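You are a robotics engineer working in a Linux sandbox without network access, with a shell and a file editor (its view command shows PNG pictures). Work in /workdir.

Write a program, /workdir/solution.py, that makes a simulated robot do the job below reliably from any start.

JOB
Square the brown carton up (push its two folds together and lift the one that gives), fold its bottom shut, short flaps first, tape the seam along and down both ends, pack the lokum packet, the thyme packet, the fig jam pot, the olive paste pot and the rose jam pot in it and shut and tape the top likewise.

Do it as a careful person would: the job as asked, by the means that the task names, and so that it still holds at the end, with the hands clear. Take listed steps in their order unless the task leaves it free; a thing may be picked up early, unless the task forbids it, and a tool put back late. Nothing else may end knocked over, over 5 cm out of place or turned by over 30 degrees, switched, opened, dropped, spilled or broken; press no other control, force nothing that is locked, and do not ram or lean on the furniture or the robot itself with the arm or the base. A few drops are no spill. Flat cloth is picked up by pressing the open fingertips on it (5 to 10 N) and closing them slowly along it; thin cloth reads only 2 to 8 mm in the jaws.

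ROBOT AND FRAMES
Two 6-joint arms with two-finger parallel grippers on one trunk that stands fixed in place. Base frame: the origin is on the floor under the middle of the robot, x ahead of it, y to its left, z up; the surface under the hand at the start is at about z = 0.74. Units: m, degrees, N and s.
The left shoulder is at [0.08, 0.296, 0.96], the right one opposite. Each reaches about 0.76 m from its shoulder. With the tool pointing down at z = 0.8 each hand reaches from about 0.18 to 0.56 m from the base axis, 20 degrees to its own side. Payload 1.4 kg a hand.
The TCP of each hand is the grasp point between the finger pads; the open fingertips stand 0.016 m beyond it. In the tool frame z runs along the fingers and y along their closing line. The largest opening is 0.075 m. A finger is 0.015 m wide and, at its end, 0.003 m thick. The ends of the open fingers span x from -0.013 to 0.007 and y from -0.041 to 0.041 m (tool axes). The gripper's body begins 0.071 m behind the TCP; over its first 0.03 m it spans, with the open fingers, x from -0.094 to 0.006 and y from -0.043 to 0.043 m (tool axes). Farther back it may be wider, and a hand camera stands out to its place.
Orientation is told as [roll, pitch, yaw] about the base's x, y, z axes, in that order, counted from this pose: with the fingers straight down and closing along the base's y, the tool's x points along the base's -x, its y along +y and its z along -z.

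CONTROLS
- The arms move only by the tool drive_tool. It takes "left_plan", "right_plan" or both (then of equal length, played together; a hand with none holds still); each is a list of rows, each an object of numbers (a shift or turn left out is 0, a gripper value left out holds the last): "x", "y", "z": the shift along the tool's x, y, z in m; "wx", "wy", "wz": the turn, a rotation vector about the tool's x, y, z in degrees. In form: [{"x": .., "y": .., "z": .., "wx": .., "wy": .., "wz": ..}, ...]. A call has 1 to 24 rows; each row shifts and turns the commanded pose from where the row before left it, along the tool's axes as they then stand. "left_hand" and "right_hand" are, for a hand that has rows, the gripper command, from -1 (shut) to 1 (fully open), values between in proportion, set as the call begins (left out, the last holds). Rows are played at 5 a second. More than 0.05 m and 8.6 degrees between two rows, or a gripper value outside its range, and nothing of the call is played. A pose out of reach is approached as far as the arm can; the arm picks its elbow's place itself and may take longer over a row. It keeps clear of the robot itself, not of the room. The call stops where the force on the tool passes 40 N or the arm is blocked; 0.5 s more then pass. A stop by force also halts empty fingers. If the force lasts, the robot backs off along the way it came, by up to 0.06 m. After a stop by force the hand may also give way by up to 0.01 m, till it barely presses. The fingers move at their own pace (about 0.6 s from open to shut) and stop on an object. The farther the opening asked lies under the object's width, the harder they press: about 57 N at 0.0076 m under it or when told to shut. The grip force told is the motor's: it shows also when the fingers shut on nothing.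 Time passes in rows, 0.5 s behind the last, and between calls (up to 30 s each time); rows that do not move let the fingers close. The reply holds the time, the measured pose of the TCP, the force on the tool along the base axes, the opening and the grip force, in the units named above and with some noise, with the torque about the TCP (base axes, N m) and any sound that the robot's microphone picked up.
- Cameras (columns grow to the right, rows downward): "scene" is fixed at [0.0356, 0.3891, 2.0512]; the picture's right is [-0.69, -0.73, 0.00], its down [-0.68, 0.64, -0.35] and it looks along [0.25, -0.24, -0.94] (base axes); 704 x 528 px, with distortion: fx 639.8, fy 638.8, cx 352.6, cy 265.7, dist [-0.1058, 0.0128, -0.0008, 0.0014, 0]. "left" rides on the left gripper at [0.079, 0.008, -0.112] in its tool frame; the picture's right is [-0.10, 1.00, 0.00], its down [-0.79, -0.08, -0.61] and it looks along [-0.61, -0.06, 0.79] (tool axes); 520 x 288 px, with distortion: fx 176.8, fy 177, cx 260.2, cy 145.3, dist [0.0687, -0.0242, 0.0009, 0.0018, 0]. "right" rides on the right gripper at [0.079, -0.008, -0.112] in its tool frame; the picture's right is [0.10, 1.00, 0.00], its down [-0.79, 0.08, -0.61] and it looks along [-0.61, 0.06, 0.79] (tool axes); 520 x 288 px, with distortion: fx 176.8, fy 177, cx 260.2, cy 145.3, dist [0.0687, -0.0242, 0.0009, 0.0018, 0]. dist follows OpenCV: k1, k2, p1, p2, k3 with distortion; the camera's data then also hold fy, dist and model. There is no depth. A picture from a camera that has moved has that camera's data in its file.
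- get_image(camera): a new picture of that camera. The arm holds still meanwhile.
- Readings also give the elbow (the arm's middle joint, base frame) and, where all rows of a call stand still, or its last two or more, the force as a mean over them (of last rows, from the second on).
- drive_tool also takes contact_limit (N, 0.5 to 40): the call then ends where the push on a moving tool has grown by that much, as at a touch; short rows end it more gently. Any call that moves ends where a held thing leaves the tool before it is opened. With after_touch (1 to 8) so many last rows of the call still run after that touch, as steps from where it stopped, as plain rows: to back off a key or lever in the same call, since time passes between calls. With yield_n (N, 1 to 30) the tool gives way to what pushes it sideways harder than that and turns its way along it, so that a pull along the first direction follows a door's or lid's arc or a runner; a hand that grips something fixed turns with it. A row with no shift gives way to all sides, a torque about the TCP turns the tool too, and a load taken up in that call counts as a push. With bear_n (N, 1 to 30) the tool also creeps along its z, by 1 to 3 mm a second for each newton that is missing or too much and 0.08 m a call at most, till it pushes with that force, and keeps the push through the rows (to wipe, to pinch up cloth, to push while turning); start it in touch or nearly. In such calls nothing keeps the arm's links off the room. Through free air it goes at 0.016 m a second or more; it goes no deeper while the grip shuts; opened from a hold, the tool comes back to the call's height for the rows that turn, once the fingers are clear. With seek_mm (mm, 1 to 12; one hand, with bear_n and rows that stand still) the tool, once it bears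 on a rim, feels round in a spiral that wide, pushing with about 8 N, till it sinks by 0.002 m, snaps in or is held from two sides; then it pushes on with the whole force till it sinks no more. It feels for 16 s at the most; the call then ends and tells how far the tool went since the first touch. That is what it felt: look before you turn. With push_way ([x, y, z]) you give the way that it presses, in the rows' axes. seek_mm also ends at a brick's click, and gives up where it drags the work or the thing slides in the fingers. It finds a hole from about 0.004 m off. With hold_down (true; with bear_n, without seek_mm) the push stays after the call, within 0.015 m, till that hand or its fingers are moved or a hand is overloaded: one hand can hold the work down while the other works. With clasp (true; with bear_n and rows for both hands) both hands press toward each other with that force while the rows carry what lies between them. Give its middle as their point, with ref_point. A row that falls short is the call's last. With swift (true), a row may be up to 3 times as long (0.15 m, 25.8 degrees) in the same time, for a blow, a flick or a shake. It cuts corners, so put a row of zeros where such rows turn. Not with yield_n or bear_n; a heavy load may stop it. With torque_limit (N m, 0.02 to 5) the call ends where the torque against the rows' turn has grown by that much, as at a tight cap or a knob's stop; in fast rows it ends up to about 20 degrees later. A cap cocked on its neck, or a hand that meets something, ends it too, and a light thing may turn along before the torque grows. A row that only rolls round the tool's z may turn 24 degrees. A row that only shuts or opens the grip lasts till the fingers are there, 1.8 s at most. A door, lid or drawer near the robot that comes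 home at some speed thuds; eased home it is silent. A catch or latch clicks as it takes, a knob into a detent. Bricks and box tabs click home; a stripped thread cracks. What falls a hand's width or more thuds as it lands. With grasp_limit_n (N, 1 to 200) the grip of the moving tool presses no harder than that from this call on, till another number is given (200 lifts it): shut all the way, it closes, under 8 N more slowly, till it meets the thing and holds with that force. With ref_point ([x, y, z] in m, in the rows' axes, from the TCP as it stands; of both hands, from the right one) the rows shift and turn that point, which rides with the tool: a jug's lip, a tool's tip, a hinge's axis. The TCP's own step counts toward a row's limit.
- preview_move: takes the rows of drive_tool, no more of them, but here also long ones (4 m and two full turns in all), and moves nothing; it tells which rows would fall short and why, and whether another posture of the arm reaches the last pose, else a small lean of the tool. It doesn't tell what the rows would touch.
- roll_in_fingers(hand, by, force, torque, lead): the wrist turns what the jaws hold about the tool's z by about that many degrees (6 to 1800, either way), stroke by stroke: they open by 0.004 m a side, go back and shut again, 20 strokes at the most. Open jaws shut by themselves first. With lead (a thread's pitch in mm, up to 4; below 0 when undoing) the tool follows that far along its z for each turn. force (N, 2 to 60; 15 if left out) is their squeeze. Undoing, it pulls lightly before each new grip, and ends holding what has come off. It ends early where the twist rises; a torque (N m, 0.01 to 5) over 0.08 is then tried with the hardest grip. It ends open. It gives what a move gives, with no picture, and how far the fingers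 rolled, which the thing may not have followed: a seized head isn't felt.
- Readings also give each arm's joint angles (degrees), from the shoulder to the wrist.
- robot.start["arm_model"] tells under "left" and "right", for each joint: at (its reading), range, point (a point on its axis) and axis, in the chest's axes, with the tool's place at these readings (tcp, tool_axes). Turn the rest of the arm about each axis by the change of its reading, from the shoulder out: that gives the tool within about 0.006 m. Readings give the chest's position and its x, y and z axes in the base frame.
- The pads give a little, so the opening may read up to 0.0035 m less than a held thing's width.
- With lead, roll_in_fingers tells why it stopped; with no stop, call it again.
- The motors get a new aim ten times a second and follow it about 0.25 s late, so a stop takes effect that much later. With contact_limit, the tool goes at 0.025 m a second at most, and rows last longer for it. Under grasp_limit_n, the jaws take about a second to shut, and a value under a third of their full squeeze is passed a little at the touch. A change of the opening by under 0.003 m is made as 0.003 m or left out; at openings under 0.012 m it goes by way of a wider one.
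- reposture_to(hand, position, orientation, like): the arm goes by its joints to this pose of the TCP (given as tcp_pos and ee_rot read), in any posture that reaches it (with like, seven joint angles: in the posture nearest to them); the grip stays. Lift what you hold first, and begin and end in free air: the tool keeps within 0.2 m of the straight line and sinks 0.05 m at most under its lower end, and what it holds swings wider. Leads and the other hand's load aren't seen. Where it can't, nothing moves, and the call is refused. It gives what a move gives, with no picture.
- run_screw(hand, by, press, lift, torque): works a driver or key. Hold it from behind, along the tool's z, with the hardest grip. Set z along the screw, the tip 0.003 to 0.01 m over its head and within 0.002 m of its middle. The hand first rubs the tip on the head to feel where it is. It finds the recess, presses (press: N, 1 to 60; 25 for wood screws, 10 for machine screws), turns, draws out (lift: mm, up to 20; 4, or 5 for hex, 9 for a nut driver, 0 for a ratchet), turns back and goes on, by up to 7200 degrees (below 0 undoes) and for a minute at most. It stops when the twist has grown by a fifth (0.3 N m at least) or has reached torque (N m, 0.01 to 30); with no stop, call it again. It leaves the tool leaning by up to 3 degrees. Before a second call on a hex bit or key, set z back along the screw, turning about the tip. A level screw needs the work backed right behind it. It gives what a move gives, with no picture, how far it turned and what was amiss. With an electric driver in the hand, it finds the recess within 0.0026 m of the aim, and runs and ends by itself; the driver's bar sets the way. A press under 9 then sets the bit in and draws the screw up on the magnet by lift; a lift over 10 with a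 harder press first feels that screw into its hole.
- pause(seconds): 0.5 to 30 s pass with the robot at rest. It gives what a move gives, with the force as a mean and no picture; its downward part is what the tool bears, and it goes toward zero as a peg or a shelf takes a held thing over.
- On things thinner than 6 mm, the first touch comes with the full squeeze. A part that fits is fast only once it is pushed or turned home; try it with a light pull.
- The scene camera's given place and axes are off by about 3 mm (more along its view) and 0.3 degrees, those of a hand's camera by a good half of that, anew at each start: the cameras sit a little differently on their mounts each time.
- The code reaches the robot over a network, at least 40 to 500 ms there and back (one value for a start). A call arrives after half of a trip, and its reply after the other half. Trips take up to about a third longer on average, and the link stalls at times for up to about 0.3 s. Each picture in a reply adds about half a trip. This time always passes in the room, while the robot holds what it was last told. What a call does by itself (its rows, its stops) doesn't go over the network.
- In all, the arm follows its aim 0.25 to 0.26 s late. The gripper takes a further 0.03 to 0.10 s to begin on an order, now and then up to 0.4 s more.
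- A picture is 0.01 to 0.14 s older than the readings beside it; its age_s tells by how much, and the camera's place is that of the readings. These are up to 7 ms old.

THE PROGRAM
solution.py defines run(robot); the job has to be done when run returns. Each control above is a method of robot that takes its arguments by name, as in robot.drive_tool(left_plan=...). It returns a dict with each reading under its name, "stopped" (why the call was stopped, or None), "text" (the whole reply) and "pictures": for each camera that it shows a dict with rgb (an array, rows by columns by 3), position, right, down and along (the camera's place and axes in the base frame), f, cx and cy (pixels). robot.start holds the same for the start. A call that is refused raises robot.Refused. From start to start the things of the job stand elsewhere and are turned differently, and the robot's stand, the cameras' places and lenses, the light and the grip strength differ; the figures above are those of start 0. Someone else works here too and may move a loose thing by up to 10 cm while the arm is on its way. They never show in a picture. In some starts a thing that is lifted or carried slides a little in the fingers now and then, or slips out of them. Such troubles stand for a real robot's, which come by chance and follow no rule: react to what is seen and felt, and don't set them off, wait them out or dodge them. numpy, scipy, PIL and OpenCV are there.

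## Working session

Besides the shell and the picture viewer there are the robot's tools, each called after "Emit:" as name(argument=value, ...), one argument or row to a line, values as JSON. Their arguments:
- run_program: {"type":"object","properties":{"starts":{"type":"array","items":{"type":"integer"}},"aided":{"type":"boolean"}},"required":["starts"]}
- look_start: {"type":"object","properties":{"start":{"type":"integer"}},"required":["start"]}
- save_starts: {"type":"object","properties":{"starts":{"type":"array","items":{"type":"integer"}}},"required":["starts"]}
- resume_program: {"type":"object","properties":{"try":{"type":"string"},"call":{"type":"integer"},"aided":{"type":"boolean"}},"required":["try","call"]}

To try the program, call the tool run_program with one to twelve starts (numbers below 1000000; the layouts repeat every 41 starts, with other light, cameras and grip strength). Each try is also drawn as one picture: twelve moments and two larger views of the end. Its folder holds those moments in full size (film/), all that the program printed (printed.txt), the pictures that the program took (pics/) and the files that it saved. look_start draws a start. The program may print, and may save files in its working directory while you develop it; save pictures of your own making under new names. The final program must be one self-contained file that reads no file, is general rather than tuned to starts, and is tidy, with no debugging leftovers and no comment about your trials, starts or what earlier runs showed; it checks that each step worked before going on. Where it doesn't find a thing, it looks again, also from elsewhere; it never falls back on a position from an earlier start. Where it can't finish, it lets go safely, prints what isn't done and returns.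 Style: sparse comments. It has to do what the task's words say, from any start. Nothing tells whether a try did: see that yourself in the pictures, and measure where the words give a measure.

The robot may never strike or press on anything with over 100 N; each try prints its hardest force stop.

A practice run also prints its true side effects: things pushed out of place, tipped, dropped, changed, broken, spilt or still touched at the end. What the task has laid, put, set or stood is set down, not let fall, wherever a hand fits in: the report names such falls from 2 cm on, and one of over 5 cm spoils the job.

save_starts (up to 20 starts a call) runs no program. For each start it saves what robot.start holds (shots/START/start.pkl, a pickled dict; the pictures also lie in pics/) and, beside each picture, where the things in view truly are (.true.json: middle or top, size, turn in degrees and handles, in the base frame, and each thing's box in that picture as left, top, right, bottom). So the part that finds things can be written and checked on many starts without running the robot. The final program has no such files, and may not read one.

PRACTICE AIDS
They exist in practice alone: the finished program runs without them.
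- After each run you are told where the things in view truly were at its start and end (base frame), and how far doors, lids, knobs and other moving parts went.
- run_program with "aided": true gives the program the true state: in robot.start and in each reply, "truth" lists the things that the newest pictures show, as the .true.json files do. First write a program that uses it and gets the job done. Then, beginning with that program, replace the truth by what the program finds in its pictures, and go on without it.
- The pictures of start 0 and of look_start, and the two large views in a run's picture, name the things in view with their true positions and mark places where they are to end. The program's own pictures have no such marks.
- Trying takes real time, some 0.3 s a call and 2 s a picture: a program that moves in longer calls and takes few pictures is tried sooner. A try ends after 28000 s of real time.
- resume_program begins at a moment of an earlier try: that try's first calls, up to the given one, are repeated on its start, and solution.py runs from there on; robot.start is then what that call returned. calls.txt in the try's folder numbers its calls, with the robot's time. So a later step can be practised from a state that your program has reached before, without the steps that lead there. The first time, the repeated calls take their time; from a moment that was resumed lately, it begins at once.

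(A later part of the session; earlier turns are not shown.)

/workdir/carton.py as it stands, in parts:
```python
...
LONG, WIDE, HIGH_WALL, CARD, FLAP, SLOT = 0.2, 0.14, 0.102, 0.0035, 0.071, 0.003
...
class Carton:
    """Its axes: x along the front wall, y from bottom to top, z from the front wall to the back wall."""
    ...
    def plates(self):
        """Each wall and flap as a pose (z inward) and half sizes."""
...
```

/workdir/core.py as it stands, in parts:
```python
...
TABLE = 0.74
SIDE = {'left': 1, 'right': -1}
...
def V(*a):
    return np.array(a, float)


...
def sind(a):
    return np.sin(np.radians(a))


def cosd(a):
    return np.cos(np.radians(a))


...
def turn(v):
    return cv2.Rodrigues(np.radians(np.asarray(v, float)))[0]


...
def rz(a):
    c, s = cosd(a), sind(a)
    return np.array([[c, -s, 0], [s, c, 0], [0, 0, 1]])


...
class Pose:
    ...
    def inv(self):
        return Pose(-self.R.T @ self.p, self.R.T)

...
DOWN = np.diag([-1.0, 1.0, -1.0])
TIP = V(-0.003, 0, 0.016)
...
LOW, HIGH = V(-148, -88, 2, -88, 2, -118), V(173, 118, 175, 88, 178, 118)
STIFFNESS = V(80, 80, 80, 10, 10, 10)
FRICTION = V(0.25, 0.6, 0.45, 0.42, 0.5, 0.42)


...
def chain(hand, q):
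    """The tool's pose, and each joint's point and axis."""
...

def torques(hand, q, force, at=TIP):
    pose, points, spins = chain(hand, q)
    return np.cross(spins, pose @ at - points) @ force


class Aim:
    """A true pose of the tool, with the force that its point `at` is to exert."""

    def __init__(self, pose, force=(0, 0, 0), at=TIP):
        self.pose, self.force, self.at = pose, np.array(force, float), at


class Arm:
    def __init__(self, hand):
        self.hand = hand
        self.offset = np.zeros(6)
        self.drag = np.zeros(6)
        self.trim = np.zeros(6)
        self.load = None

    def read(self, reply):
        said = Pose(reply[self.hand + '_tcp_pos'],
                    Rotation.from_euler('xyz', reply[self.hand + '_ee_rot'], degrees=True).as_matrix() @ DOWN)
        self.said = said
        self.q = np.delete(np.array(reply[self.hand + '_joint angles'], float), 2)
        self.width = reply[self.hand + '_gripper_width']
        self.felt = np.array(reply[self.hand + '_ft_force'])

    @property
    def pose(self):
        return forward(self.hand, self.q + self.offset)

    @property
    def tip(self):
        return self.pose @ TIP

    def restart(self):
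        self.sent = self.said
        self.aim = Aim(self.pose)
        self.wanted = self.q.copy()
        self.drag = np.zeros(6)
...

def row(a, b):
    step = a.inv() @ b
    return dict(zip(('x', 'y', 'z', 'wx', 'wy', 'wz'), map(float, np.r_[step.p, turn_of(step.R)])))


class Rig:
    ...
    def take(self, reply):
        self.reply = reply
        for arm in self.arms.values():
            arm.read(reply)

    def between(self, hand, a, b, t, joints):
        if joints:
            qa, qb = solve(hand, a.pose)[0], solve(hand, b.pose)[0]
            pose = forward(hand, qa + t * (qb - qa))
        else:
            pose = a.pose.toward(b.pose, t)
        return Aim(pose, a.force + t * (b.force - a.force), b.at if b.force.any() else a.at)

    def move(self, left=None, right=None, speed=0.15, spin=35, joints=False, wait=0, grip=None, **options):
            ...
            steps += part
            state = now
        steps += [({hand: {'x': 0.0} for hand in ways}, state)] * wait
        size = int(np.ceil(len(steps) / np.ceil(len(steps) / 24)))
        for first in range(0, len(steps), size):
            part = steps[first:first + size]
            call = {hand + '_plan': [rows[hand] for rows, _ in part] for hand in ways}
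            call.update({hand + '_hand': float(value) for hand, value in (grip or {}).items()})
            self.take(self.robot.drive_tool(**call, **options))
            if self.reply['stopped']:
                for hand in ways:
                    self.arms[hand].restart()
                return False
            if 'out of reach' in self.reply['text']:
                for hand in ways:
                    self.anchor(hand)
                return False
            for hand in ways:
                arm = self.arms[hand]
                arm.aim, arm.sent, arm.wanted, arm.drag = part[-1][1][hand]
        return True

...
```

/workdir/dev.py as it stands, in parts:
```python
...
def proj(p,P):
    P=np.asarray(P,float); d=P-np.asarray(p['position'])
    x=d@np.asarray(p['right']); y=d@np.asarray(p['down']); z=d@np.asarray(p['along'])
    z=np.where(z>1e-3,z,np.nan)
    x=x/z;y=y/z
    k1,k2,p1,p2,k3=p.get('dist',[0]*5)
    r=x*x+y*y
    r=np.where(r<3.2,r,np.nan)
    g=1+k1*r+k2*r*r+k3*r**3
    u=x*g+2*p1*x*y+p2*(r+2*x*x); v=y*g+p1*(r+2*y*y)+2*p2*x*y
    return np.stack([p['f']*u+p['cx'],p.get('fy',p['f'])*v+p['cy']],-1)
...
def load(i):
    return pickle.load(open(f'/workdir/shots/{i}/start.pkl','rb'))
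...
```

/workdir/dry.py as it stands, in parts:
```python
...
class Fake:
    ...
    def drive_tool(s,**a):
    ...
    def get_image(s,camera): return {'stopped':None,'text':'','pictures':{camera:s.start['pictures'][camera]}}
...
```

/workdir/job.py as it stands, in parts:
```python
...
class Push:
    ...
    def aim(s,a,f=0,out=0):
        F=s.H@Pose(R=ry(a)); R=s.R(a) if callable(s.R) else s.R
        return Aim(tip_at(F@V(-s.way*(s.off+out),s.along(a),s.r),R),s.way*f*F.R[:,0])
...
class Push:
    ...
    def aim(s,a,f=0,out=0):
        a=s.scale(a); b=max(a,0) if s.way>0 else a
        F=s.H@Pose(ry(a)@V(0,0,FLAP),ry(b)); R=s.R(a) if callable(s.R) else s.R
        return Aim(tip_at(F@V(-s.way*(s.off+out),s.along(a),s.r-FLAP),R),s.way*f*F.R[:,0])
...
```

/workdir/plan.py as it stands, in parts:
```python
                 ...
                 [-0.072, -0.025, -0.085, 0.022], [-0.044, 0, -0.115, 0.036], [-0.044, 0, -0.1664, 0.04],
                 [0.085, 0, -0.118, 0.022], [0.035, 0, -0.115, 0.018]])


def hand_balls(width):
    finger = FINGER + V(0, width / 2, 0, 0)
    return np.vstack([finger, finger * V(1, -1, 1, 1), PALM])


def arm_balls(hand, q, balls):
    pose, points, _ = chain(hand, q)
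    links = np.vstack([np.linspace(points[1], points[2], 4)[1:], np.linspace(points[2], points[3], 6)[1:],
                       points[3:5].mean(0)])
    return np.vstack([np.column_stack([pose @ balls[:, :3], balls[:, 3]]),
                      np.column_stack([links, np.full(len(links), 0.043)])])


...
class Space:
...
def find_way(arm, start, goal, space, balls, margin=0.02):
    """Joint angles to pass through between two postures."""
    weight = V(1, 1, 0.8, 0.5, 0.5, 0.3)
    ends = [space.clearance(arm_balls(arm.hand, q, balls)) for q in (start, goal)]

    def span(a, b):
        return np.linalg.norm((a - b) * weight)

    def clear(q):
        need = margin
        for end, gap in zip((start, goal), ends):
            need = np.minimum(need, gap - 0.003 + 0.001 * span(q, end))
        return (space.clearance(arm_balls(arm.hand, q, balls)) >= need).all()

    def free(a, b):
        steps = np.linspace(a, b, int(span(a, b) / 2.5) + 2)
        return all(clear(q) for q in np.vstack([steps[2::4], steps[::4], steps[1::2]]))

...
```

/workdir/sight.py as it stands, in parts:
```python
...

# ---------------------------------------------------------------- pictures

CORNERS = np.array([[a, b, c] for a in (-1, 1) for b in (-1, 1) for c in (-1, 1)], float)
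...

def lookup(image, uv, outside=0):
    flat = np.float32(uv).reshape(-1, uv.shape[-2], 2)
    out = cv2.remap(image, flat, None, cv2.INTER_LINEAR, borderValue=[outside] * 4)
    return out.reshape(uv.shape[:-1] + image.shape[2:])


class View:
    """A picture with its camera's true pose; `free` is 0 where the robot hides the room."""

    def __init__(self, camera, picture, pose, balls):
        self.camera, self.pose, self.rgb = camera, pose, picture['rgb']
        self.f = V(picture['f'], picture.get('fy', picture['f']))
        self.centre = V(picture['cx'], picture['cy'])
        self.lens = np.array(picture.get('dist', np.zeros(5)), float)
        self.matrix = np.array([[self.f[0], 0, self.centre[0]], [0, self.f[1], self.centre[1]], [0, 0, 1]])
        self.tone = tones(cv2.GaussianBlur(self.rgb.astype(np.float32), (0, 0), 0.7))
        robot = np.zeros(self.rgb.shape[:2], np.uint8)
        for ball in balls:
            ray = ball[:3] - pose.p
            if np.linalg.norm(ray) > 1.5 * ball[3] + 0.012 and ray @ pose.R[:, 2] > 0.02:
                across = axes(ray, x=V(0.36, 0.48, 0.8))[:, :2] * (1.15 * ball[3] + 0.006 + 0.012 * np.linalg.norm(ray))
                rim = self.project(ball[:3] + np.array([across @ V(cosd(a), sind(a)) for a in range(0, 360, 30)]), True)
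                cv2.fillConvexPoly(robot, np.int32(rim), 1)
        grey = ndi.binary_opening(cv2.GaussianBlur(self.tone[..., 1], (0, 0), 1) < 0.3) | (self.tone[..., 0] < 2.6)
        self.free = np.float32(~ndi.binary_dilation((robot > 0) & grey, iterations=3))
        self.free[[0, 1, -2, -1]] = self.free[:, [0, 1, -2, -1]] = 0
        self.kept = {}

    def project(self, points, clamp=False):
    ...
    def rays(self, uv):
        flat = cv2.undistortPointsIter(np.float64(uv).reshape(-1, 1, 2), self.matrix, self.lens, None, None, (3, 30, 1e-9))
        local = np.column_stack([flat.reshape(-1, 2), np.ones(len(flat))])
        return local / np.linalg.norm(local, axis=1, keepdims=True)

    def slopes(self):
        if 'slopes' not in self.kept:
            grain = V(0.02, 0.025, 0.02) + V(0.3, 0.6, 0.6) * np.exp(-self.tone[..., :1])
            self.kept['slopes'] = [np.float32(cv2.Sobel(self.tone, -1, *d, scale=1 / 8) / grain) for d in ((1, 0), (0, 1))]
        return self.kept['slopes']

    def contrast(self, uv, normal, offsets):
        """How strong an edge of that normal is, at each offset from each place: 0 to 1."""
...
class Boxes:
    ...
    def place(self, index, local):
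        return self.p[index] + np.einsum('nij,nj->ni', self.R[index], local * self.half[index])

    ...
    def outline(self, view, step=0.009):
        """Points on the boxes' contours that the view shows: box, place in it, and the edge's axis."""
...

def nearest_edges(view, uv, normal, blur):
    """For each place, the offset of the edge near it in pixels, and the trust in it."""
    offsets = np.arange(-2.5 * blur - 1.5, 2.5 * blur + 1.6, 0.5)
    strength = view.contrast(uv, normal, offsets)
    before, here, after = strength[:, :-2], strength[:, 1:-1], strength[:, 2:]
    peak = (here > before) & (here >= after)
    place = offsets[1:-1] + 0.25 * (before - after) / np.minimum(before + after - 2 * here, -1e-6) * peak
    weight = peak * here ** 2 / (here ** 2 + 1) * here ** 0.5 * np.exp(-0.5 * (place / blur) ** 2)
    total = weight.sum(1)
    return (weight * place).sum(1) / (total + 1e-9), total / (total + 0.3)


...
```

View /workdir/v/a.png

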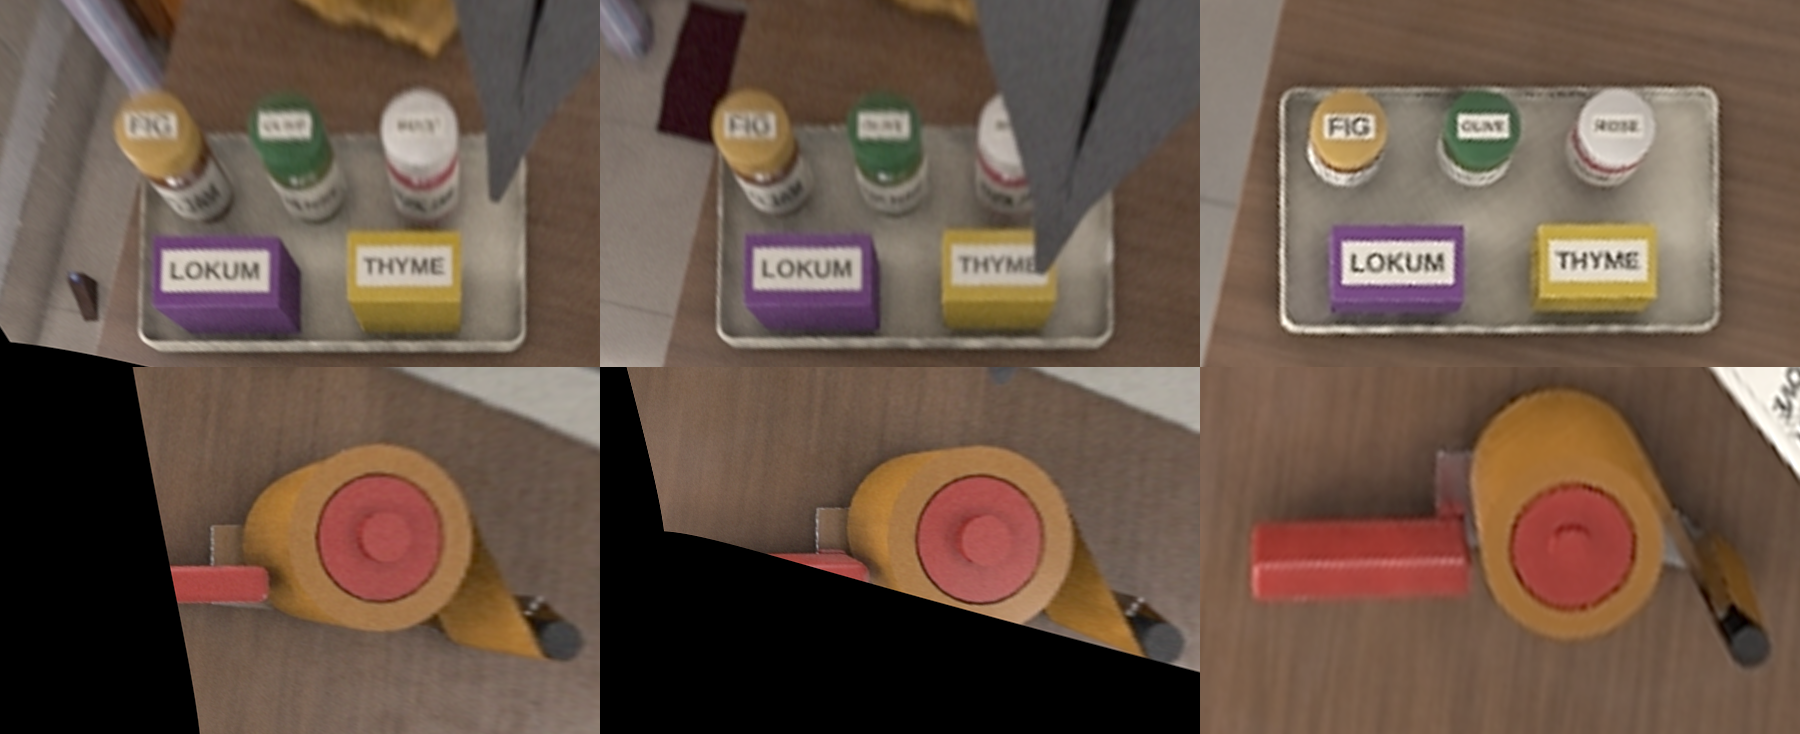

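```bash
cd /workdir && mkdir -p old && cp core.py plan.py carton.py job.py lab.py dry.py sight.py old/ && python - <<'E'
s=open('core.py').read()
a=s.index('def torques(')
s=s[:a]+'''def torques(hand, q, force, at=TIP):
    pose, points, spins = chain(hand, q)
    return np.cross(spins, pose @ at - points) @ force


def own_weight(hand, q):
    pose, points, spins = chain(hand, q)
    centres = np.vstack([(points[1:4] + points[2:5]) / 2, points[4], pose @ V(-0.04, 0, -0.09)])
    levers = centres[:, None] - points
    return WEIGHTS @ (np.tri(5, 6, 1) * (spins[:, 1] * levers[..., 0] - spins[:, 0] * levers[..., 1]))


class Aim:
    """A true pose of the tool, with the force that its point `at` is to exert."""

    def __init__(self, pose, force=(0, 0, 0), at=TIP):
        self.pose, self.force, self.at = pose, np.array(force, float), at


class Arm:
    def __init__(self, hand):
        self.hand = hand
        self.errors = np.zeros(len(ARM_SPREAD))
        self.base = Pose()
        self.q = self.load = None
        self.lag = np.zeros(6)
        self.aim = Aim(Pose())

    def calibrate(self, errors):
        self.errors = errors
        foot = V(0.06, 0.3 * SIDE[self.hand], 0.96)
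        self.base = Pose(foot + errors[8:11], turn([*errors[6:8], 0])) @ Pose(-foot)

    def read(self, reply):
        rot = Rotation.from_euler('xyz', reply[self.hand + '_ee_rot'], degrees=True).as_matrix()
        self.said = Pose(reply[self.hand + '_tcp_pos'], rot @ DOWN)
        q = np.delete(np.array(reply[self.hand + '_joint angles'], float), 2)
        if self.q is not None:
            self.lag = np.clip(self.lag + q - self.q, -LAG, LAG)
        self.q = q
        self.width = reply[self.hand + '_gripper_width']
        self.felt = np.array(reply[self.hand + '_ft_force'])

    def solve(self, pose):
        return solve(self.hand, self.base.inv() @ pose)[0]

    def forward(self, q):
        return self.base @ forward(self.hand, q)

    def effort(self, q, aim):
        """The joints' torques for the aim's force and for what the hand holds."""
        torque = torques(self.hand, q, aim.force, aim.at)
        return torque + torques(self.hand, q, self.load[0] * Z, self.load[1]) if self.load else torque

    def give(self, q, effort):
        """How far the links stand off the motors under load."""
        torque = own_weight(self.hand, q) - effort
        return FLEX * torque + PLAY * np.tanh(torque / 0.1)

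    @property
    def joints(self):
        return self.q + self.errors[:6] - self.lag + self.give(self.q, self.effort(self.q, self.aim))

    @property
    def pose(self):
        return self.forward(self.joints)

    @property
    def tip(self):
        return self.pose @ TIP

    def restart(self):
        self.sent = self.said
        self.aim = Aim(Pose())
        self.aim = Aim(self.pose)
        self.wanted = self.q.copy()
        self.drag = np.zeros(6)
        self.trim = np.zeros(6)

    def command(self, aim, wanted, drag):
        """The motors' pose for an aim: offsets, friction and give are allowed for."""
        true = self.solve(aim.pose)
        effort = self.effort(true, aim)
        q = true - self.errors[:6] - self.give(true, effort)
        drag = np.clip(drag + 2 * (q - wanted), -FRICTION, FRICTION)
        motors = np.clip(q + drag + self.trim + np.degrees(effort / STIFFNESS), LOW + 0.5, HIGH - 0.5)
        motors[2] = max(motors[2], 31)
        return forward(self.hand, motors), q, drag

    def room(self, pose):
        """Degrees left to the nearest limit."""
        q, room = solve(self.hand, self.base.inv() @ pose)
        q = q - self.errors[:6]
        return min(room + 3, (q - LOW).min(), (HIGH - q).min(), (q[2] - 31) / 2)


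'''+s[s.index('def row(a, b)'):]
s=s.replace("FRICTION = V(0.25, 0.6, 0.45, 0.42, 0.5, 0.42)\n","""FRICTION = V(0.35, 0.6, 0.45, 0.42, 0.5, 0.42)
WEIGHTS = V(14.4, 9.6, 4.6, 3.9, 7.8)
FLEX, PLAY, LAG = V(0, 0.045, 0.01, 0.27, 0.25, 0.27), V(0, 0, 0, 0.17, 0.13, 0.1), V(0.15, 0.05, 0, 0, 0.05, 0.04)
# Joint offsets, the base's tilt and shift, and the camera's turn and shift on its mount.
ARM_SPREAD = V(0.7, 1, 1, 4, 2, 2, 0.5, 0.5, 0.012, 0.008, 0.008, 0.17, 0.17, 0.17, 0.002, 0.002, 0.002)
""")
s=s.replace("""            qa, qb = solve(hand, a.pose)[0], solve(hand, b.pose)[0]
            pose = forward(hand, qa + t * (qb - qa))""","""            arm = self.arms[hand]
            pose = arm.forward((1 - t) * arm.solve(a.pose) + t * arm.solve(b.pose))""")
s=s.replace("""            self.take(self.robot.drive_tool(**call, **options))
            if self.reply['stopped']:""","""            self.take(self.robot.drive_tool(**call, **options))
            if self.reply['stopped']:""")
open('core.py','w').write(s)
s=open('plan.py').read()
s=s.replace('''def arm_balls(hand, q, balls):
    pose, points, _ = chain(hand, q)
    links = np.vstack([np.linspace(points[1], points[2], 4)[1:], np.linspace(points[2], points[3], 6)[1:],
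                       points[3:5].mean(0)])
    return np.vstack([np.column_stack([pose @ balls[:, :3], balls[:, 3]]),
                      np.column_stack([links, np.full(len(links), 0.043)])])
''','''def placed(pose, balls):
    return np.column_stack([pose @ balls[:, :3], balls[:, 3]])


def arm_balls(arm, q, balls):
    pose, points, spins = chain(arm.hand, q)
    links = np.column_stack([LINKS @ points[1:5], np.full(len(LINKS), 0.043)])
    motor = np.append(points[4] + 0.055 * SIDE[arm.hand] * spins[4], 0.036)
    return placed(arm.base, np.vstack([placed(pose, balls), links, motor]))
''').replace("arm_balls(arm.hand, q, balls)","arm_balls(arm, q, balls)").replace("\n\ndef hand_balls","""LINKS = np.array([[1 - t, t, 0, 0] for t in (0.33, 0.67, 1)] + [[0, 1 - t, t, 0] for t in (0.2, 0.4, 0.6, 0.8, 1)]
                 + [[0, 0, 0.5, 0.5]])


def hand_balls""",1).replace("-0.115, 0.018]])\n\nLINKS","-0.115, 0.018]])\nLINKS")
open('plan.py','w').write(s)

s=open('sight.py').read()
s=s.replace('''    def __init__(self, camera, picture, pose, balls):
        self.camera, self.pose, self.rgb = camera, pose, picture['rgb']
''','''    def __init__(self, camera, picture, pose, balls, wood):
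        self.camera, self.pose, self.rgb, self.wood = camera, pose, picture['rgb'], wood
''')
s=s.replace('''    def slopes(self):''','''    def vote(self, kind):
        """From -1 to 1: whether each pixel has the colour of that kind of thing."""
        if kind not in self.kept:
            tone = self.tone - self.wood[self.camera]
            if kind in ('card', 'wood'):
                tone[..., 2] = cv2.GaussianBlur(tone[..., 2], (0, 0), 1.2)
            self.kept[kind] = np.float32(COLOURS[kind](*np.moveaxis(tone, -1, 0)) * 2 - 1) * self.free
        return self.kept[kind]

    def slopes(self):''')
s=s.replace('''def lookup(''','''def over(x, level, soft):
    return np.clip(0.5 + (x - level) / (2 * soft), 0, 1)


def under(x, level, soft):
    return 1 - over(x, level, soft)


def card_colour(light, red, yellow):
    doubt = np.maximum(over(red, 0.4, 0.1), under(light, -1.1, 0.2))
    return 0.5 * doubt + (1 - doubt) * over(red, -0.2, 0.06) * over(yellow, 0.035, 0.025) * under(yellow, 0.22, 0.04)


# Each takes brightness, redness and yellowness, counted from those of the table.
COLOURS = {
    'card': card_colour,
    'wood': lambda light, red, yellow: over(red, -0.3, 0.06) * under(red, 0.22, 0.06) * under(abs(yellow), 0.04, 0.02),
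    'pale': lambda light, red, yellow: over(light, 0.3, 0.15) * under(red, -0.2, 0.06) * under(abs(yellow - 0.04), 0.08, 0.03),
    'white': lambda light, red, yellow: over(light, 0.68, 0.15) * under(red, -0.42, 0.04) * under(abs(yellow), 0.045, 0.02),
    'purple': lambda light, red, yellow: under(yellow, -0.22, 0.12) * under(red, -0.25, 0.15),
    'yellow': lambda light, red, yellow: over(yellow - 0.3 * red, 0.15, 0.04) * over(red, 0.1, 0.2),
    'green': lambda light, red, yellow: over(yellow, 0.17, 0.08) * under(red - yellow, -0.5, 0.1),
    'amber': lambda light, red, yellow: over(yellow, 0.11, 0.04) * under(yellow - 0.3 * red, 0.15, 0.03) * over(red, 0.02, 0.1),
    'pink': lambda light, red, yellow: under(yellow, -0.12, 0.06) * over(red, -0.2, 0.1),
    'red': lambda light, red, yellow: under(yellow, -0.18, 0.1) * over(red, 0.1, 0.15),
    'orange': lambda light, red, yellow: over(red, 0.25, 0.1) * over(yellow, -0.12, 0.1),
}


def lookup(''')
a=s.index('def nearest_edges'); 
s=s[:a]+'''def edge_terms(view, model, blur):
    """Contour points, how each one's shift shows in the picture, how far off an edge is seen, and the trust in that."""
    index, local, uv, normal = model.outline(view)
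    if len(uv) < 5:
        return None
    pixels = max(0.8, blur * view.f[0] / np.linalg.norm(model.p.mean(0) - view.pose.p))
    offsets = np.arange(-2.5 * pixels - 1.5, 2.5 * pixels + 1.6, 0.5)
    strength = view.contrast(uv, normal, offsets)
    before, here, after = strength[:, :-2], strength[:, 1:-1], strength[:, 2:]
    peak = (here > before) & (here >= after)
    place = offsets[1:-1] + 0.25 * (before - after) / np.minimum(before + after - 2 * here, -1e-6) * peak
    weight = peak * here ** 2.5 / (here ** 2 + 1) * np.exp(-0.5 * (place / pixels) ** 2)
    total = weight.sum(1)
    trust = total / (total + 0.3)
    scale = np.sqrt(trust) / (2 * pixels)
    points = model.place(index, local)
    slope = np.column_stack([((view.project(points + 1e-4 * e) - uv) * normal).sum(1) / 1e-4 for e in np.eye(3)])
    return index, local, slope * scale[:, None], (weight * place).sum(1) / (total + 1e-9) * scale, trust


def fit_edges(views, build, x, spread, blurs=(0.005, 0.004, 0.003, 0.002, 0.0015, 0.001, 0.001)):
    """Refines the parameters x of the boxes build(x). Also gives the share of their edges that was found."""
    prior, x = np.array(x, float), np.array(x, float)
    for blur in blurs:
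        model = Boxes(build(x))
        nudged = [Boxes(build(x + 0.01 * step)) for step in np.diag(spread)]
        H, pull, trusts = np.eye(len(x)), (prior - x) / spread, []
        for index, local, slope, offset, trust in filter(None, (edge_terms(view, model, blur) for view in views)):
            points = model.place(index, local)
            J = 100 * np.column_stack([((other.place(index, local) - points) * slope).sum(1) for other in nudged])
            H, pull, trusts = H + J.T @ J, pull + J.T @ offset, trusts + list(trust)
        x += spread * np.linalg.solve(H, pull) * (1.4 if blur > 0.001 else 1)
    return x, np.mean(trusts or [0])


# ---------------------------------------------------------------- fitting coloured shapes

def ring(centre, radius, *heights):
    a = np.arange(0, 360, 20)
    return np.vstack([np.column_stack([radius * cosd(a), radius * sind(a), 0 * a + z]) for z in heights]) + centre


def overlap(views, parts):
    """The votes inside the parts' outlines, and the pixels seen there. A part is a colour and its convex lumps."""
    votes = seen = 0
    for view in views:
        for kind, lumps in parts:
            hulls = [uv for uv in map(view.project, lumps) if (uv != -99).all()]
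            if not hulls:
                continue
            low = np.int32(np.maximum(np.vstack(hulls).min(0), 0))
            high = np.int32(np.minimum(np.vstack(hulls).max(0) + 2, view.free.shape[::-1]))
            if (high > low).all():
                mask = np.zeros((high - low)[::-1], np.uint8)
                for uv in hulls:
                    cv2.fillConvexPoly(mask, cv2.convexHull(np.int32(16 * (uv - low))), 1, shift=4)
                window = np.s_[low[1]:high[1], low[0]:high[0]]
                votes += cv2.sumElems(view.vote(kind)[window] * mask)[0]
                seen += cv2.sumElems(view.free[window] * mask)[0]
    return votes, seen


def climb(score, x, step, halvings=4):
    x, step = np.array(x, float), np.array(step, float)
    best = score(x)
    for _ in range(halvings + 1):
        for _ in range(15):
            before = best
            for move in np.vstack([np.diag(step), -np.diag(step)]):
                while (new := score(x + move)) > best:
                    x, best = x + move, new
            if best == before:
                break
        step = step / 2
    return x, best


CELL = 0.004
GRID = np.stack(np.meshgrid(np.arange(0.05, 1.05, CELL), np.arange(-0.95, 0.85, CELL), [0.0], indexing='ij'), -1)[:, :, 0]


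def chart(views, kind, height):
    """The votes for a colour over the table, as seen at that height."""
    points = GRID + (TABLE + height) * Z
    votes, weights = 0, 1e-4
    for view in views:
        uv, way = view.project(points), view.pose.p - points
        far = np.linalg.norm(way, axis=-1)
        weight = (np.maximum(way[..., 2], 0) / far) ** 2 * np.minimum(view.f[0] / far / 500, 1) ** 2
        votes, weights = votes + weight * lookup(view.vote(kind), uv), weights + weight * lookup(view.free, uv)
    return np.float32(votes / (weights + 0.01))


def search(layers, yaws, allowed=1):
    """Where flat patterns fit their charts best. A layer is a chart and a function from x, y to weights."""
    x, y = np.meshgrid(*[np.arange(-62, 63) * CELL] * 2, indexing='ij')
    best = (-np.inf,)
    for yaw in yaws:
        total = 0
        for votes, pattern in layers:
            kernel = np.float32(pattern(x * cosd(yaw) + y * sind(yaw), y * cosd(yaw) - x * sind(yaw)))
            total = total + cv2.filter2D(votes, -1, kernel / np.abs(kernel).sum(), borderType=cv2.BORDER_CONSTANT)
        total = np.where(allowed, total / len(layers), -2)
        cell = np.unravel_index(total.argmax(), total.shape)
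        best = max(best, (total[cell], *GRID[cell][:2], yaw))
    return V(*best[1:]), best[0]


def patch(x, y, half_x, half_y, rim=0.0):
    """1 inside a rectangle, and as much in all below 0 on a rim round it."""
    inside = (abs(x) < half_x) & (abs(y) < half_y)
    around = (abs(x) < half_x + rim) & (abs(y) < half_y + rim) & ~inside
    return inside / inside.sum() - around / max(around.sum(), 1)


def spot(x, y, radius, rim):
    inside, around = np.hypot(x, y) < radius, abs(np.hypot(x, y) - radius - rim / 2) < rim / 2
    return inside / inside.sum() - around / around.sum()


def on_table(x, y, yaw):
    return Pose((x, y, TABLE), rz(yaw))
'''
open('sight.py','w').write(s)
E
cat > eyes.py <<'E'
from sight import *

# ---------------------------------------------------------------- the cameras, and finding the arms' errors

SCENE_SPREAD = V(0.3, 0.3, 0.3, 0.003, 0.003, 0.004)


def given_pose(picture):
    R = np.column_stack([picture['right'], picture['down'], picture['along']])
    return Pose(picture['position'], Rotation.from_matrix(R).as_matrix())


class Eyes:
    def __init__(self, rig):
        self.rig = rig
        pictures = rig.robot.start['pictures']
        self.mounts = {hand: arm.said.inv() @ given_pose(pictures[hand]) for hand, arm in rig.arms.items()}
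        self.scene, self.scene_errors = given_pose(pictures['scene']), np.zeros(6)
        self.wood = {camera: V(4.1, 0.55, -0.02) for camera in pictures}

    def mount(self, hand):
        errors = self.rig.arms[hand].errors
        return self.mounts[hand] @ Pose(errors[14:], turn(errors[11:14]))

    def place(self, camera, joints):
        if camera == 'scene':
            return self.scene @ Pose(self.scene_errors[3:], turn(self.scene_errors[:3]))
        arm = self.rig.arms[camera]
        return arm.forward(joints + arm.errors[:6]) @ self.mount(camera)

    def view(self, camera, picture=None):
        picture = picture or self.rig.robot.get_image(camera=camera)['pictures'][camera]
        arms = self.rig.arms
        joints = None if camera == 'scene' else arms[camera].joints - arms[camera].errors[:6]
        balls = np.vstack([arm_balls(arm, arm.joints, hand_balls(arm.width)) for arm in arms.values()])
        view = View(camera, picture, self.place(camera, joints), balls, self.wood)
        view.joints = joints
        return view

    def learn_wood(self, views):
        points = GRID[70:150:2, 100:350:2] + TABLE * Z
        for camera in self.wood:
            tone = np.vstack([lookup(view.tone, view.project(points)).reshape(-1, 3) for view in views if view.camera == camera])
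            tone = tone[(abs(tone[:, 1] - 0.55) < 0.17) & (abs(tone[:, 2] + 0.02) < 0.06) & (tone[:, 0] > 3.3)]
            for width in (0.04, 0.03):
                if len(tone) > 50:
                    self.wood[camera] = np.median(tone[abs(tone[:, 2] - self.wood[camera][2]) < width], axis=0)
        for view in views:
            view.kept.clear()

    def set_errors(self, x, views):
        self.rig.left.calibrate(x[:17])
        self.rig.right.calibrate(x[17:34])
        self.scene_errors = x[34:40]
        for view in views:
            view.pose = self.place(view.camera, view.joints)

    def calibrate(self, views, matches, widths, flat=None):
        """Makes the views agree on the room's features and, if given, on the flat carton's edges."""
        spread = np.r_[ARM_SPREAD, ARM_SPREAD, SCENE_SPREAD, 0.02, 0.02, 5]
        x = np.r_[self.rig.left.errors, self.rig.right.errors, self.scene_errors, np.zeros(3)]
        first, second, rays_a, rays_b = matches
        for width in widths:
            poses, moves = [view.pose for view in views], np.zeros((len(views), 6, len(x)))
            for k, step in enumerate(np.diag(spread)[:40]):
                self.set_errors(x + 0.01 * step, views)
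                for n, (view, pose) in enumerate(zip(views, poses)):
                    spin = view.pose.R @ pose.R.T
                    moves[n, :, k] = 100 * np.r_[spin[2, 1], spin[0, 2], spin[1, 0], view.pose.p - pose.p]
            self.set_errors(x, views)
            R, p = np.array([pose.R for pose in poses]), np.array([pose.p for pose in poses])
            a, b = np.einsum('nij,nj->ni', R[first], rays_a), np.einsum('nij,nj->ni', R[second], rays_b)
            t = p[second] - p[first]
            ta, tb, ab = np.cross(t, a), np.cross(t, b), np.cross(a, b)
            size = np.sqrt((ta ** 2 + tb ** 2).sum(1, keepdims=True)) + 1e-9
            miss = (ab * t).sum(1, keepdims=True) / size
            shift = ab - miss / size * (np.cross(a, ta) + np.cross(b, tb))
            on_a = np.hstack([np.cross(a, -tb - miss / size * np.cross(ta, t)), -shift]) / size
            on_b = np.hstack([np.cross(b, ta - miss / size * np.cross(tb, t)), shift]) / size
            weight = (np.linalg.norm(t, axis=1, keepdims=True) > 0.03) / (1 + (miss / width) ** 2) / max(0.008, width)
            J = [weight * (np.einsum('ni,nik->nk', on_a, moves[first]) + np.einsum('ni,nik->nk', on_b, moves[second]))]
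            want = [-(weight * miss)[:, 0]]
            if flat is not None:
                model = Boxes(flat_carton(flat + x[40:]).plates().values())
                for n, view in enumerate(views):
                    if terms := edge_terms(view, model, width / 3):
                        points, slope = model.place(*terms[:2]), terms[2]
                        rows = -np.hstack([np.cross(points - view.pose.p, slope), slope]) @ moves[n]
                        spin = np.radians(np.cross(points - model.p.mean(0), slope)[:, 2])
                        rows[:, 40:] = np.column_stack([slope[:, :2], spin]) * spread[40:]
                        J, want = J + [rows], want + [terms[3]]
            J, want = np.vstack(J), np.concatenate(want)
            x = x + spread * np.linalg.solve(J.T @ J + np.eye(len(x)), J.T @ want - x / spread)
            self.set_errors(x, views)
        return np.mean(np.abs(miss) < 0.006)


def match_features(views):
    sift = cv2.SIFT_create(contrastThreshold=0.015, enable_precise_upscale=True)
    found, matches = [], []
    for view in views:
        keys, marks = sift.detectAndCompute(cv2.cvtColor(view.rgb, cv2.COLOR_RGB2GRAY), np.uint8(view.free))
        found.append((view.rays([key.pt for key in keys]), np.sqrt(marks / marks.sum(1, keepdims=True))) if len(keys) > 9 else None)
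    for i, j in zip(*np.triu_indices(len(views), 1)):
        if found[i] and found[j]:
            likeness = found[i][1] @ found[j][1].T
            best, top = likeness.argmax(1), np.partition(likeness, -2, axis=1)[:, -2:]
            sure = np.flatnonzero((likeness.argmax(0)[best] == np.arange(len(best))) & (1 - top[:, 1] < 0.55 * (1 - top[:, 0])))
            if len(sure) >= 6:
                matches += [(i, j, found[i][0][k], found[j][0][best[k]]) for k in sure]
    return [np.array(column) for column in zip(*matches)]


def flat_carton(x):
    return Carton(on_table(x[0], x[1], x[2]) + (CARD + WIDE * sind(2) / 2) * Z)


def find_flat(views):
    """x, y and yaw of the flat carton, or None."""
    x, score = search([(chart(views, 'card', 0.008), lambda u, v: patch(u, v, 0.17, 0.12, 0.02))], range(0, 180, 5))
    if score < 0.3:
        return None
    x = climb(lambda x: overlap(views, [('card', [on_table(*x) @ (CORNERS * V(0.17, 0.12, 0.004) + 0.004 * Z)])])[0], x, (0.004, 0.004, 2), 2)[0]

    def slots(x):
        lines = on_table(*x) @ np.array([[[u - 0.03, s * v, 0.01] for s in (-1, 1) for v in np.linspace(0.06, 0.11, 8)]
                                        for u in np.linspace(-0.012, 0.012, 17)])
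        depth = [np.nanmean(np.where(lookup(view.free, uv) > 0.99, lookup(view.tone, uv)[..., 0], np.nan), axis=1)
                 for view in views for uv in [view.project(lines)] if (lookup(view.free, uv) > 0.99).mean(1).min() > 0.3]
        return sum(np.median(light) - light.min() for light in depth)

    x = max(x, x + V(0, 0, 180), key=slots)
    return fit_edges(views, lambda x: flat_carton(x).plates().values(), x, V(0.01, 0.01, 3))[0]
E
cat > /tmp/t2.py <<'E'
import sys,glob,pickle,time; sys.path.insert(0,'/workdir')
from eyes import *
import dev
np.set_printoptions(precision=2,suppress=True,linewidth=200)
class R: pass
def setup(st,pick):
    rb=R(); rb.start=dev.load(34); g=Rig(rb); E=Eyes(g); views=[]
    for f in sorted(glob.glob(f'/workdir/runs/054_start{st}/pics/s*.pkl')):
        r=pickle.load(open(f,'rb')); h=list(r['pictures'])[0]; n=f.split('/')[-1][1:-4]
        for k,a in g.arms.items(): a.lag=np.clip(a.lag+r['q'][k]-a.q,-LAG,LAG); a.q=r['q'][k]; a.width=r['width'][k]
        if h=='scene': E.scene=given_pose(r['pictures'][h])
        if n[0]=='p' or n[0]=='v' and pick(int(n[1:3]),h): views.append(E.view(h,r['pictures'][h]))
    return g,E,views
def cal(st,pick):
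    g,E,views=setup(st,pick); E.learn_wood(views); M=match_features(views)
    E.calibrate(views,M,(.1,.07,.05,.03,.02,.015,.01,.007)); x=find_flat(views)
    q=E.calibrate(views,M,(.012,.009,.006,.005,.004,.004),x); x=find_flat(views)
    return g,E,views,x,len(M[0]),q
if __name__=='__main__':
  for st in (34,75,116):
    t=time.time(); g,E,views,x,n,q=cal(st,lambda k,h:k%2==0 or st==1); print(st,len(views),x*V(1000,1000,1),n,round(q,2),round(time.time()-t),g.left.errors[:11]*np.r_[[1]*8,[1000]*3],g.right.errors[:11]*np.r_[[1]*8,[1000]*3])
    Q={h:[v.joints for v in views if v.camera==h] for h in SIDE}
    for rep in range(3):
        rng=np.random.default_rng(rep); S={h:rng.choice(np.arange(1,44,2),8,replace=False) for h in SIDE}
        g2,E2,v2,x2,n,q=cal(st,lambda k,h:k in S[h]); out=[]
        for h in SIDE:
            tip=lambda g,x:np.array([on_table(*x).inv()@(g.arms[h].forward(q+g.arms[h].errors[:6])@TIP) for q in Q[h]])
            d=(tip(g,x)-tip(g2,x2))*1000; out+=[np.sqrt((d**2).mean(0)),round(np.abs(d).max(),1)]
        print('   ',x2*V(1000,1000,1),n,round(q,2),*out)
  print(V(.444,-.048,0)+rz(-100)@V(.07,0,0))
E
python /tmp/t2.py
```

```text
34 47 [ 429.75 -116.42  259.73] 28151 0.72 10 [ 0.27  0.34  0.58  2.78  0.08 -0.9   0.01 -1.17 11.81  1.43 -6.25] [ 0.07  0.1   0.16  2.63  0.63 -1.74 -0.02 -1.32  6.88  5.24 -6.2 ]
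    [ 430.33 -115.27  259.87] 3412 0.68 [0.86 1.75 0.63] 2.8 [1.49 1.14 0.79] 2.9
    [ 428.78 -115.42  259.84] 3896 0.73 [0.93 1.24 0.33] 1.9 [2.3  2.86 1.39] 5.7
    [ 430.11 -115.95  259.81] 3515 0.69 [1.23 1.61 1.28] 2.9 [0.81 0.41 1.25] 2.5
75 47 [ 430.04 -117.45  259.93] 28280 0.7 10 [ 0.16  0.22  0.15  3.32  0.03 -0.65  0.14 -1.33 10.33 -1.52 -8.46] [ 0.28  0.15  0.25  2.46  0.5  -1.55  0.15 -1.33  7.33  1.57 -6.48]
    [ 428.79 -118.86  259.99] 3127 0.67 [1.38 0.48 0.35] 2.3 [2.11 1.84 1.04] 3.4
    [ 429.17 -118.93  260.01] 3339 0.67 [1.33 0.67 1.18] 2.7 [2.79 1.62 1.53] 4.1
    [ 429.48 -117.67  259.95] 3041 0.68 [1.05 1.21 1.  ] 1.9 [0.82 0.77 0.5 ] 2.4
116 47 [ 435.73 -115.97  259.81] 25172 0.66 10 [ 0.23  0.05 -0.37  3.78  0.02 -0.93  0.16 -0.94 17.64  1.89 -9.26] [ 0.01  0.63  0.22  2.37  0.56 -1.58  0.14 -1.59 12.79  5.29 -5.86]
    [ 433.47 -117.47  259.84] 4343 0.71 [1.65 1.69 0.96] 3.8 [1.01 0.98 1.09] 3.3
    [ 433.82 -115.86  259.85] 3946 0.69 [0.73 1.58 1.02] 2.5 [3.36 2.03 0.94] 4.2
    [ 434.4  -116.92  259.78] 5092 0.73 [1.01 0.58 1.62] 3.2 [0.28 0.42 1.14] 2.6
[ 0.43 -0.12  0.  ]
```

```bash
cd /workdir; ls -la; wc -l *.py old/*.py; ls runs | tail -20
```

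```text
total 236
drwxr-xr-x 10 agent agent  4096 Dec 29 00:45 .
drwxr-xr-x 22 root  root   4096 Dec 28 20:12 ..
drwxr-xr-x  2 agent agent  4096 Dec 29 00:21 __pycache__
-rw-r--r--  1 agent agent  6285 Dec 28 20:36 base.py
drwxr-xr-x  2 agent agent  4096 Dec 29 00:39 cal
-rw-r--r--  1 agent agent  1468 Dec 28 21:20 carton.py
-rw-r--r--  1 agent agent 12988 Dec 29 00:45 core.py
-rw-r--r--  1 agent agent  2190 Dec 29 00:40 dev.py
-rw-r--r--  1 agent agent  1840 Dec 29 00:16 dry.py
-rw-r--r--  1 agent agent  7337 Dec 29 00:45 eyes.py
-rw-r--r--  1 agent agent  3739 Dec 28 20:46 fitflat.py
-rw-r--r--  1 agent agent 33144 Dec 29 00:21 job.py
-rw-r--r--  1 agent agent  1137 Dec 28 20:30 kin.py
-rw-r--r--  1 agent agent  7089 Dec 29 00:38 lab.py
drwxr-xr-x  2 agent agent  4096 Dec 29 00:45 old
drwxr-xr-x  2 agent agent  4096 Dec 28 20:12 pics
-rw-r--r--  1 agent agent  4389 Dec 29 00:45 plan.py
-rw-r--r--  1 agent agent 42448 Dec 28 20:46 poseerr.pkl
-rw-r--r--  1 agent agent  1060 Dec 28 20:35 pv.py
drwxr-xr-x 57 agent agent  4096 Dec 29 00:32 runs
drwxr-xr-x 42 agent agent  4096 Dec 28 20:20 shots
-rw-r--r--  1 agent agent 14215 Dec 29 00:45 sight.py
-rw-r--r--  1 agent agent  1840 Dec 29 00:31 solution.py
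drwxr-xr-x  3 agent agent  4096 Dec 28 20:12 start0
-rw-r--r--  1 agent agent  1279 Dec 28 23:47 t.py
-rw-r--r--  1 agent agent  1255 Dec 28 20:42 truecam.py
drwxr-xr-x  2 agent agent  4096 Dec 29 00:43 v
   140 base.py
    31 carton.py
   357 core.py
    41 dev.py
    36 dry.py
   133 eyes.py
    63 fitflat.py
   481 job.py
    26 kin.py
   121 lab.py
    96 plan.py
    20 pv.py
   282 sight.py
    32 solution.py
    27 t.py
    25 truecam.py
    31 old/carton.py
   321 old/core.py
    36 old/dry.py
   481 old/job.py
   121 old/lab.py
    91 old/plan.py
   153 old/sight.py
  3145 total
037_start34
038_start34
039_start34
040_start34
041_start34
042_start34
043_start34
044_start34
045_start34
046_start34
047_start34
048_start34
049_start34
050_start34
051_start34
052_start34
053_start34
054_start116
054_start34
054_start75
```

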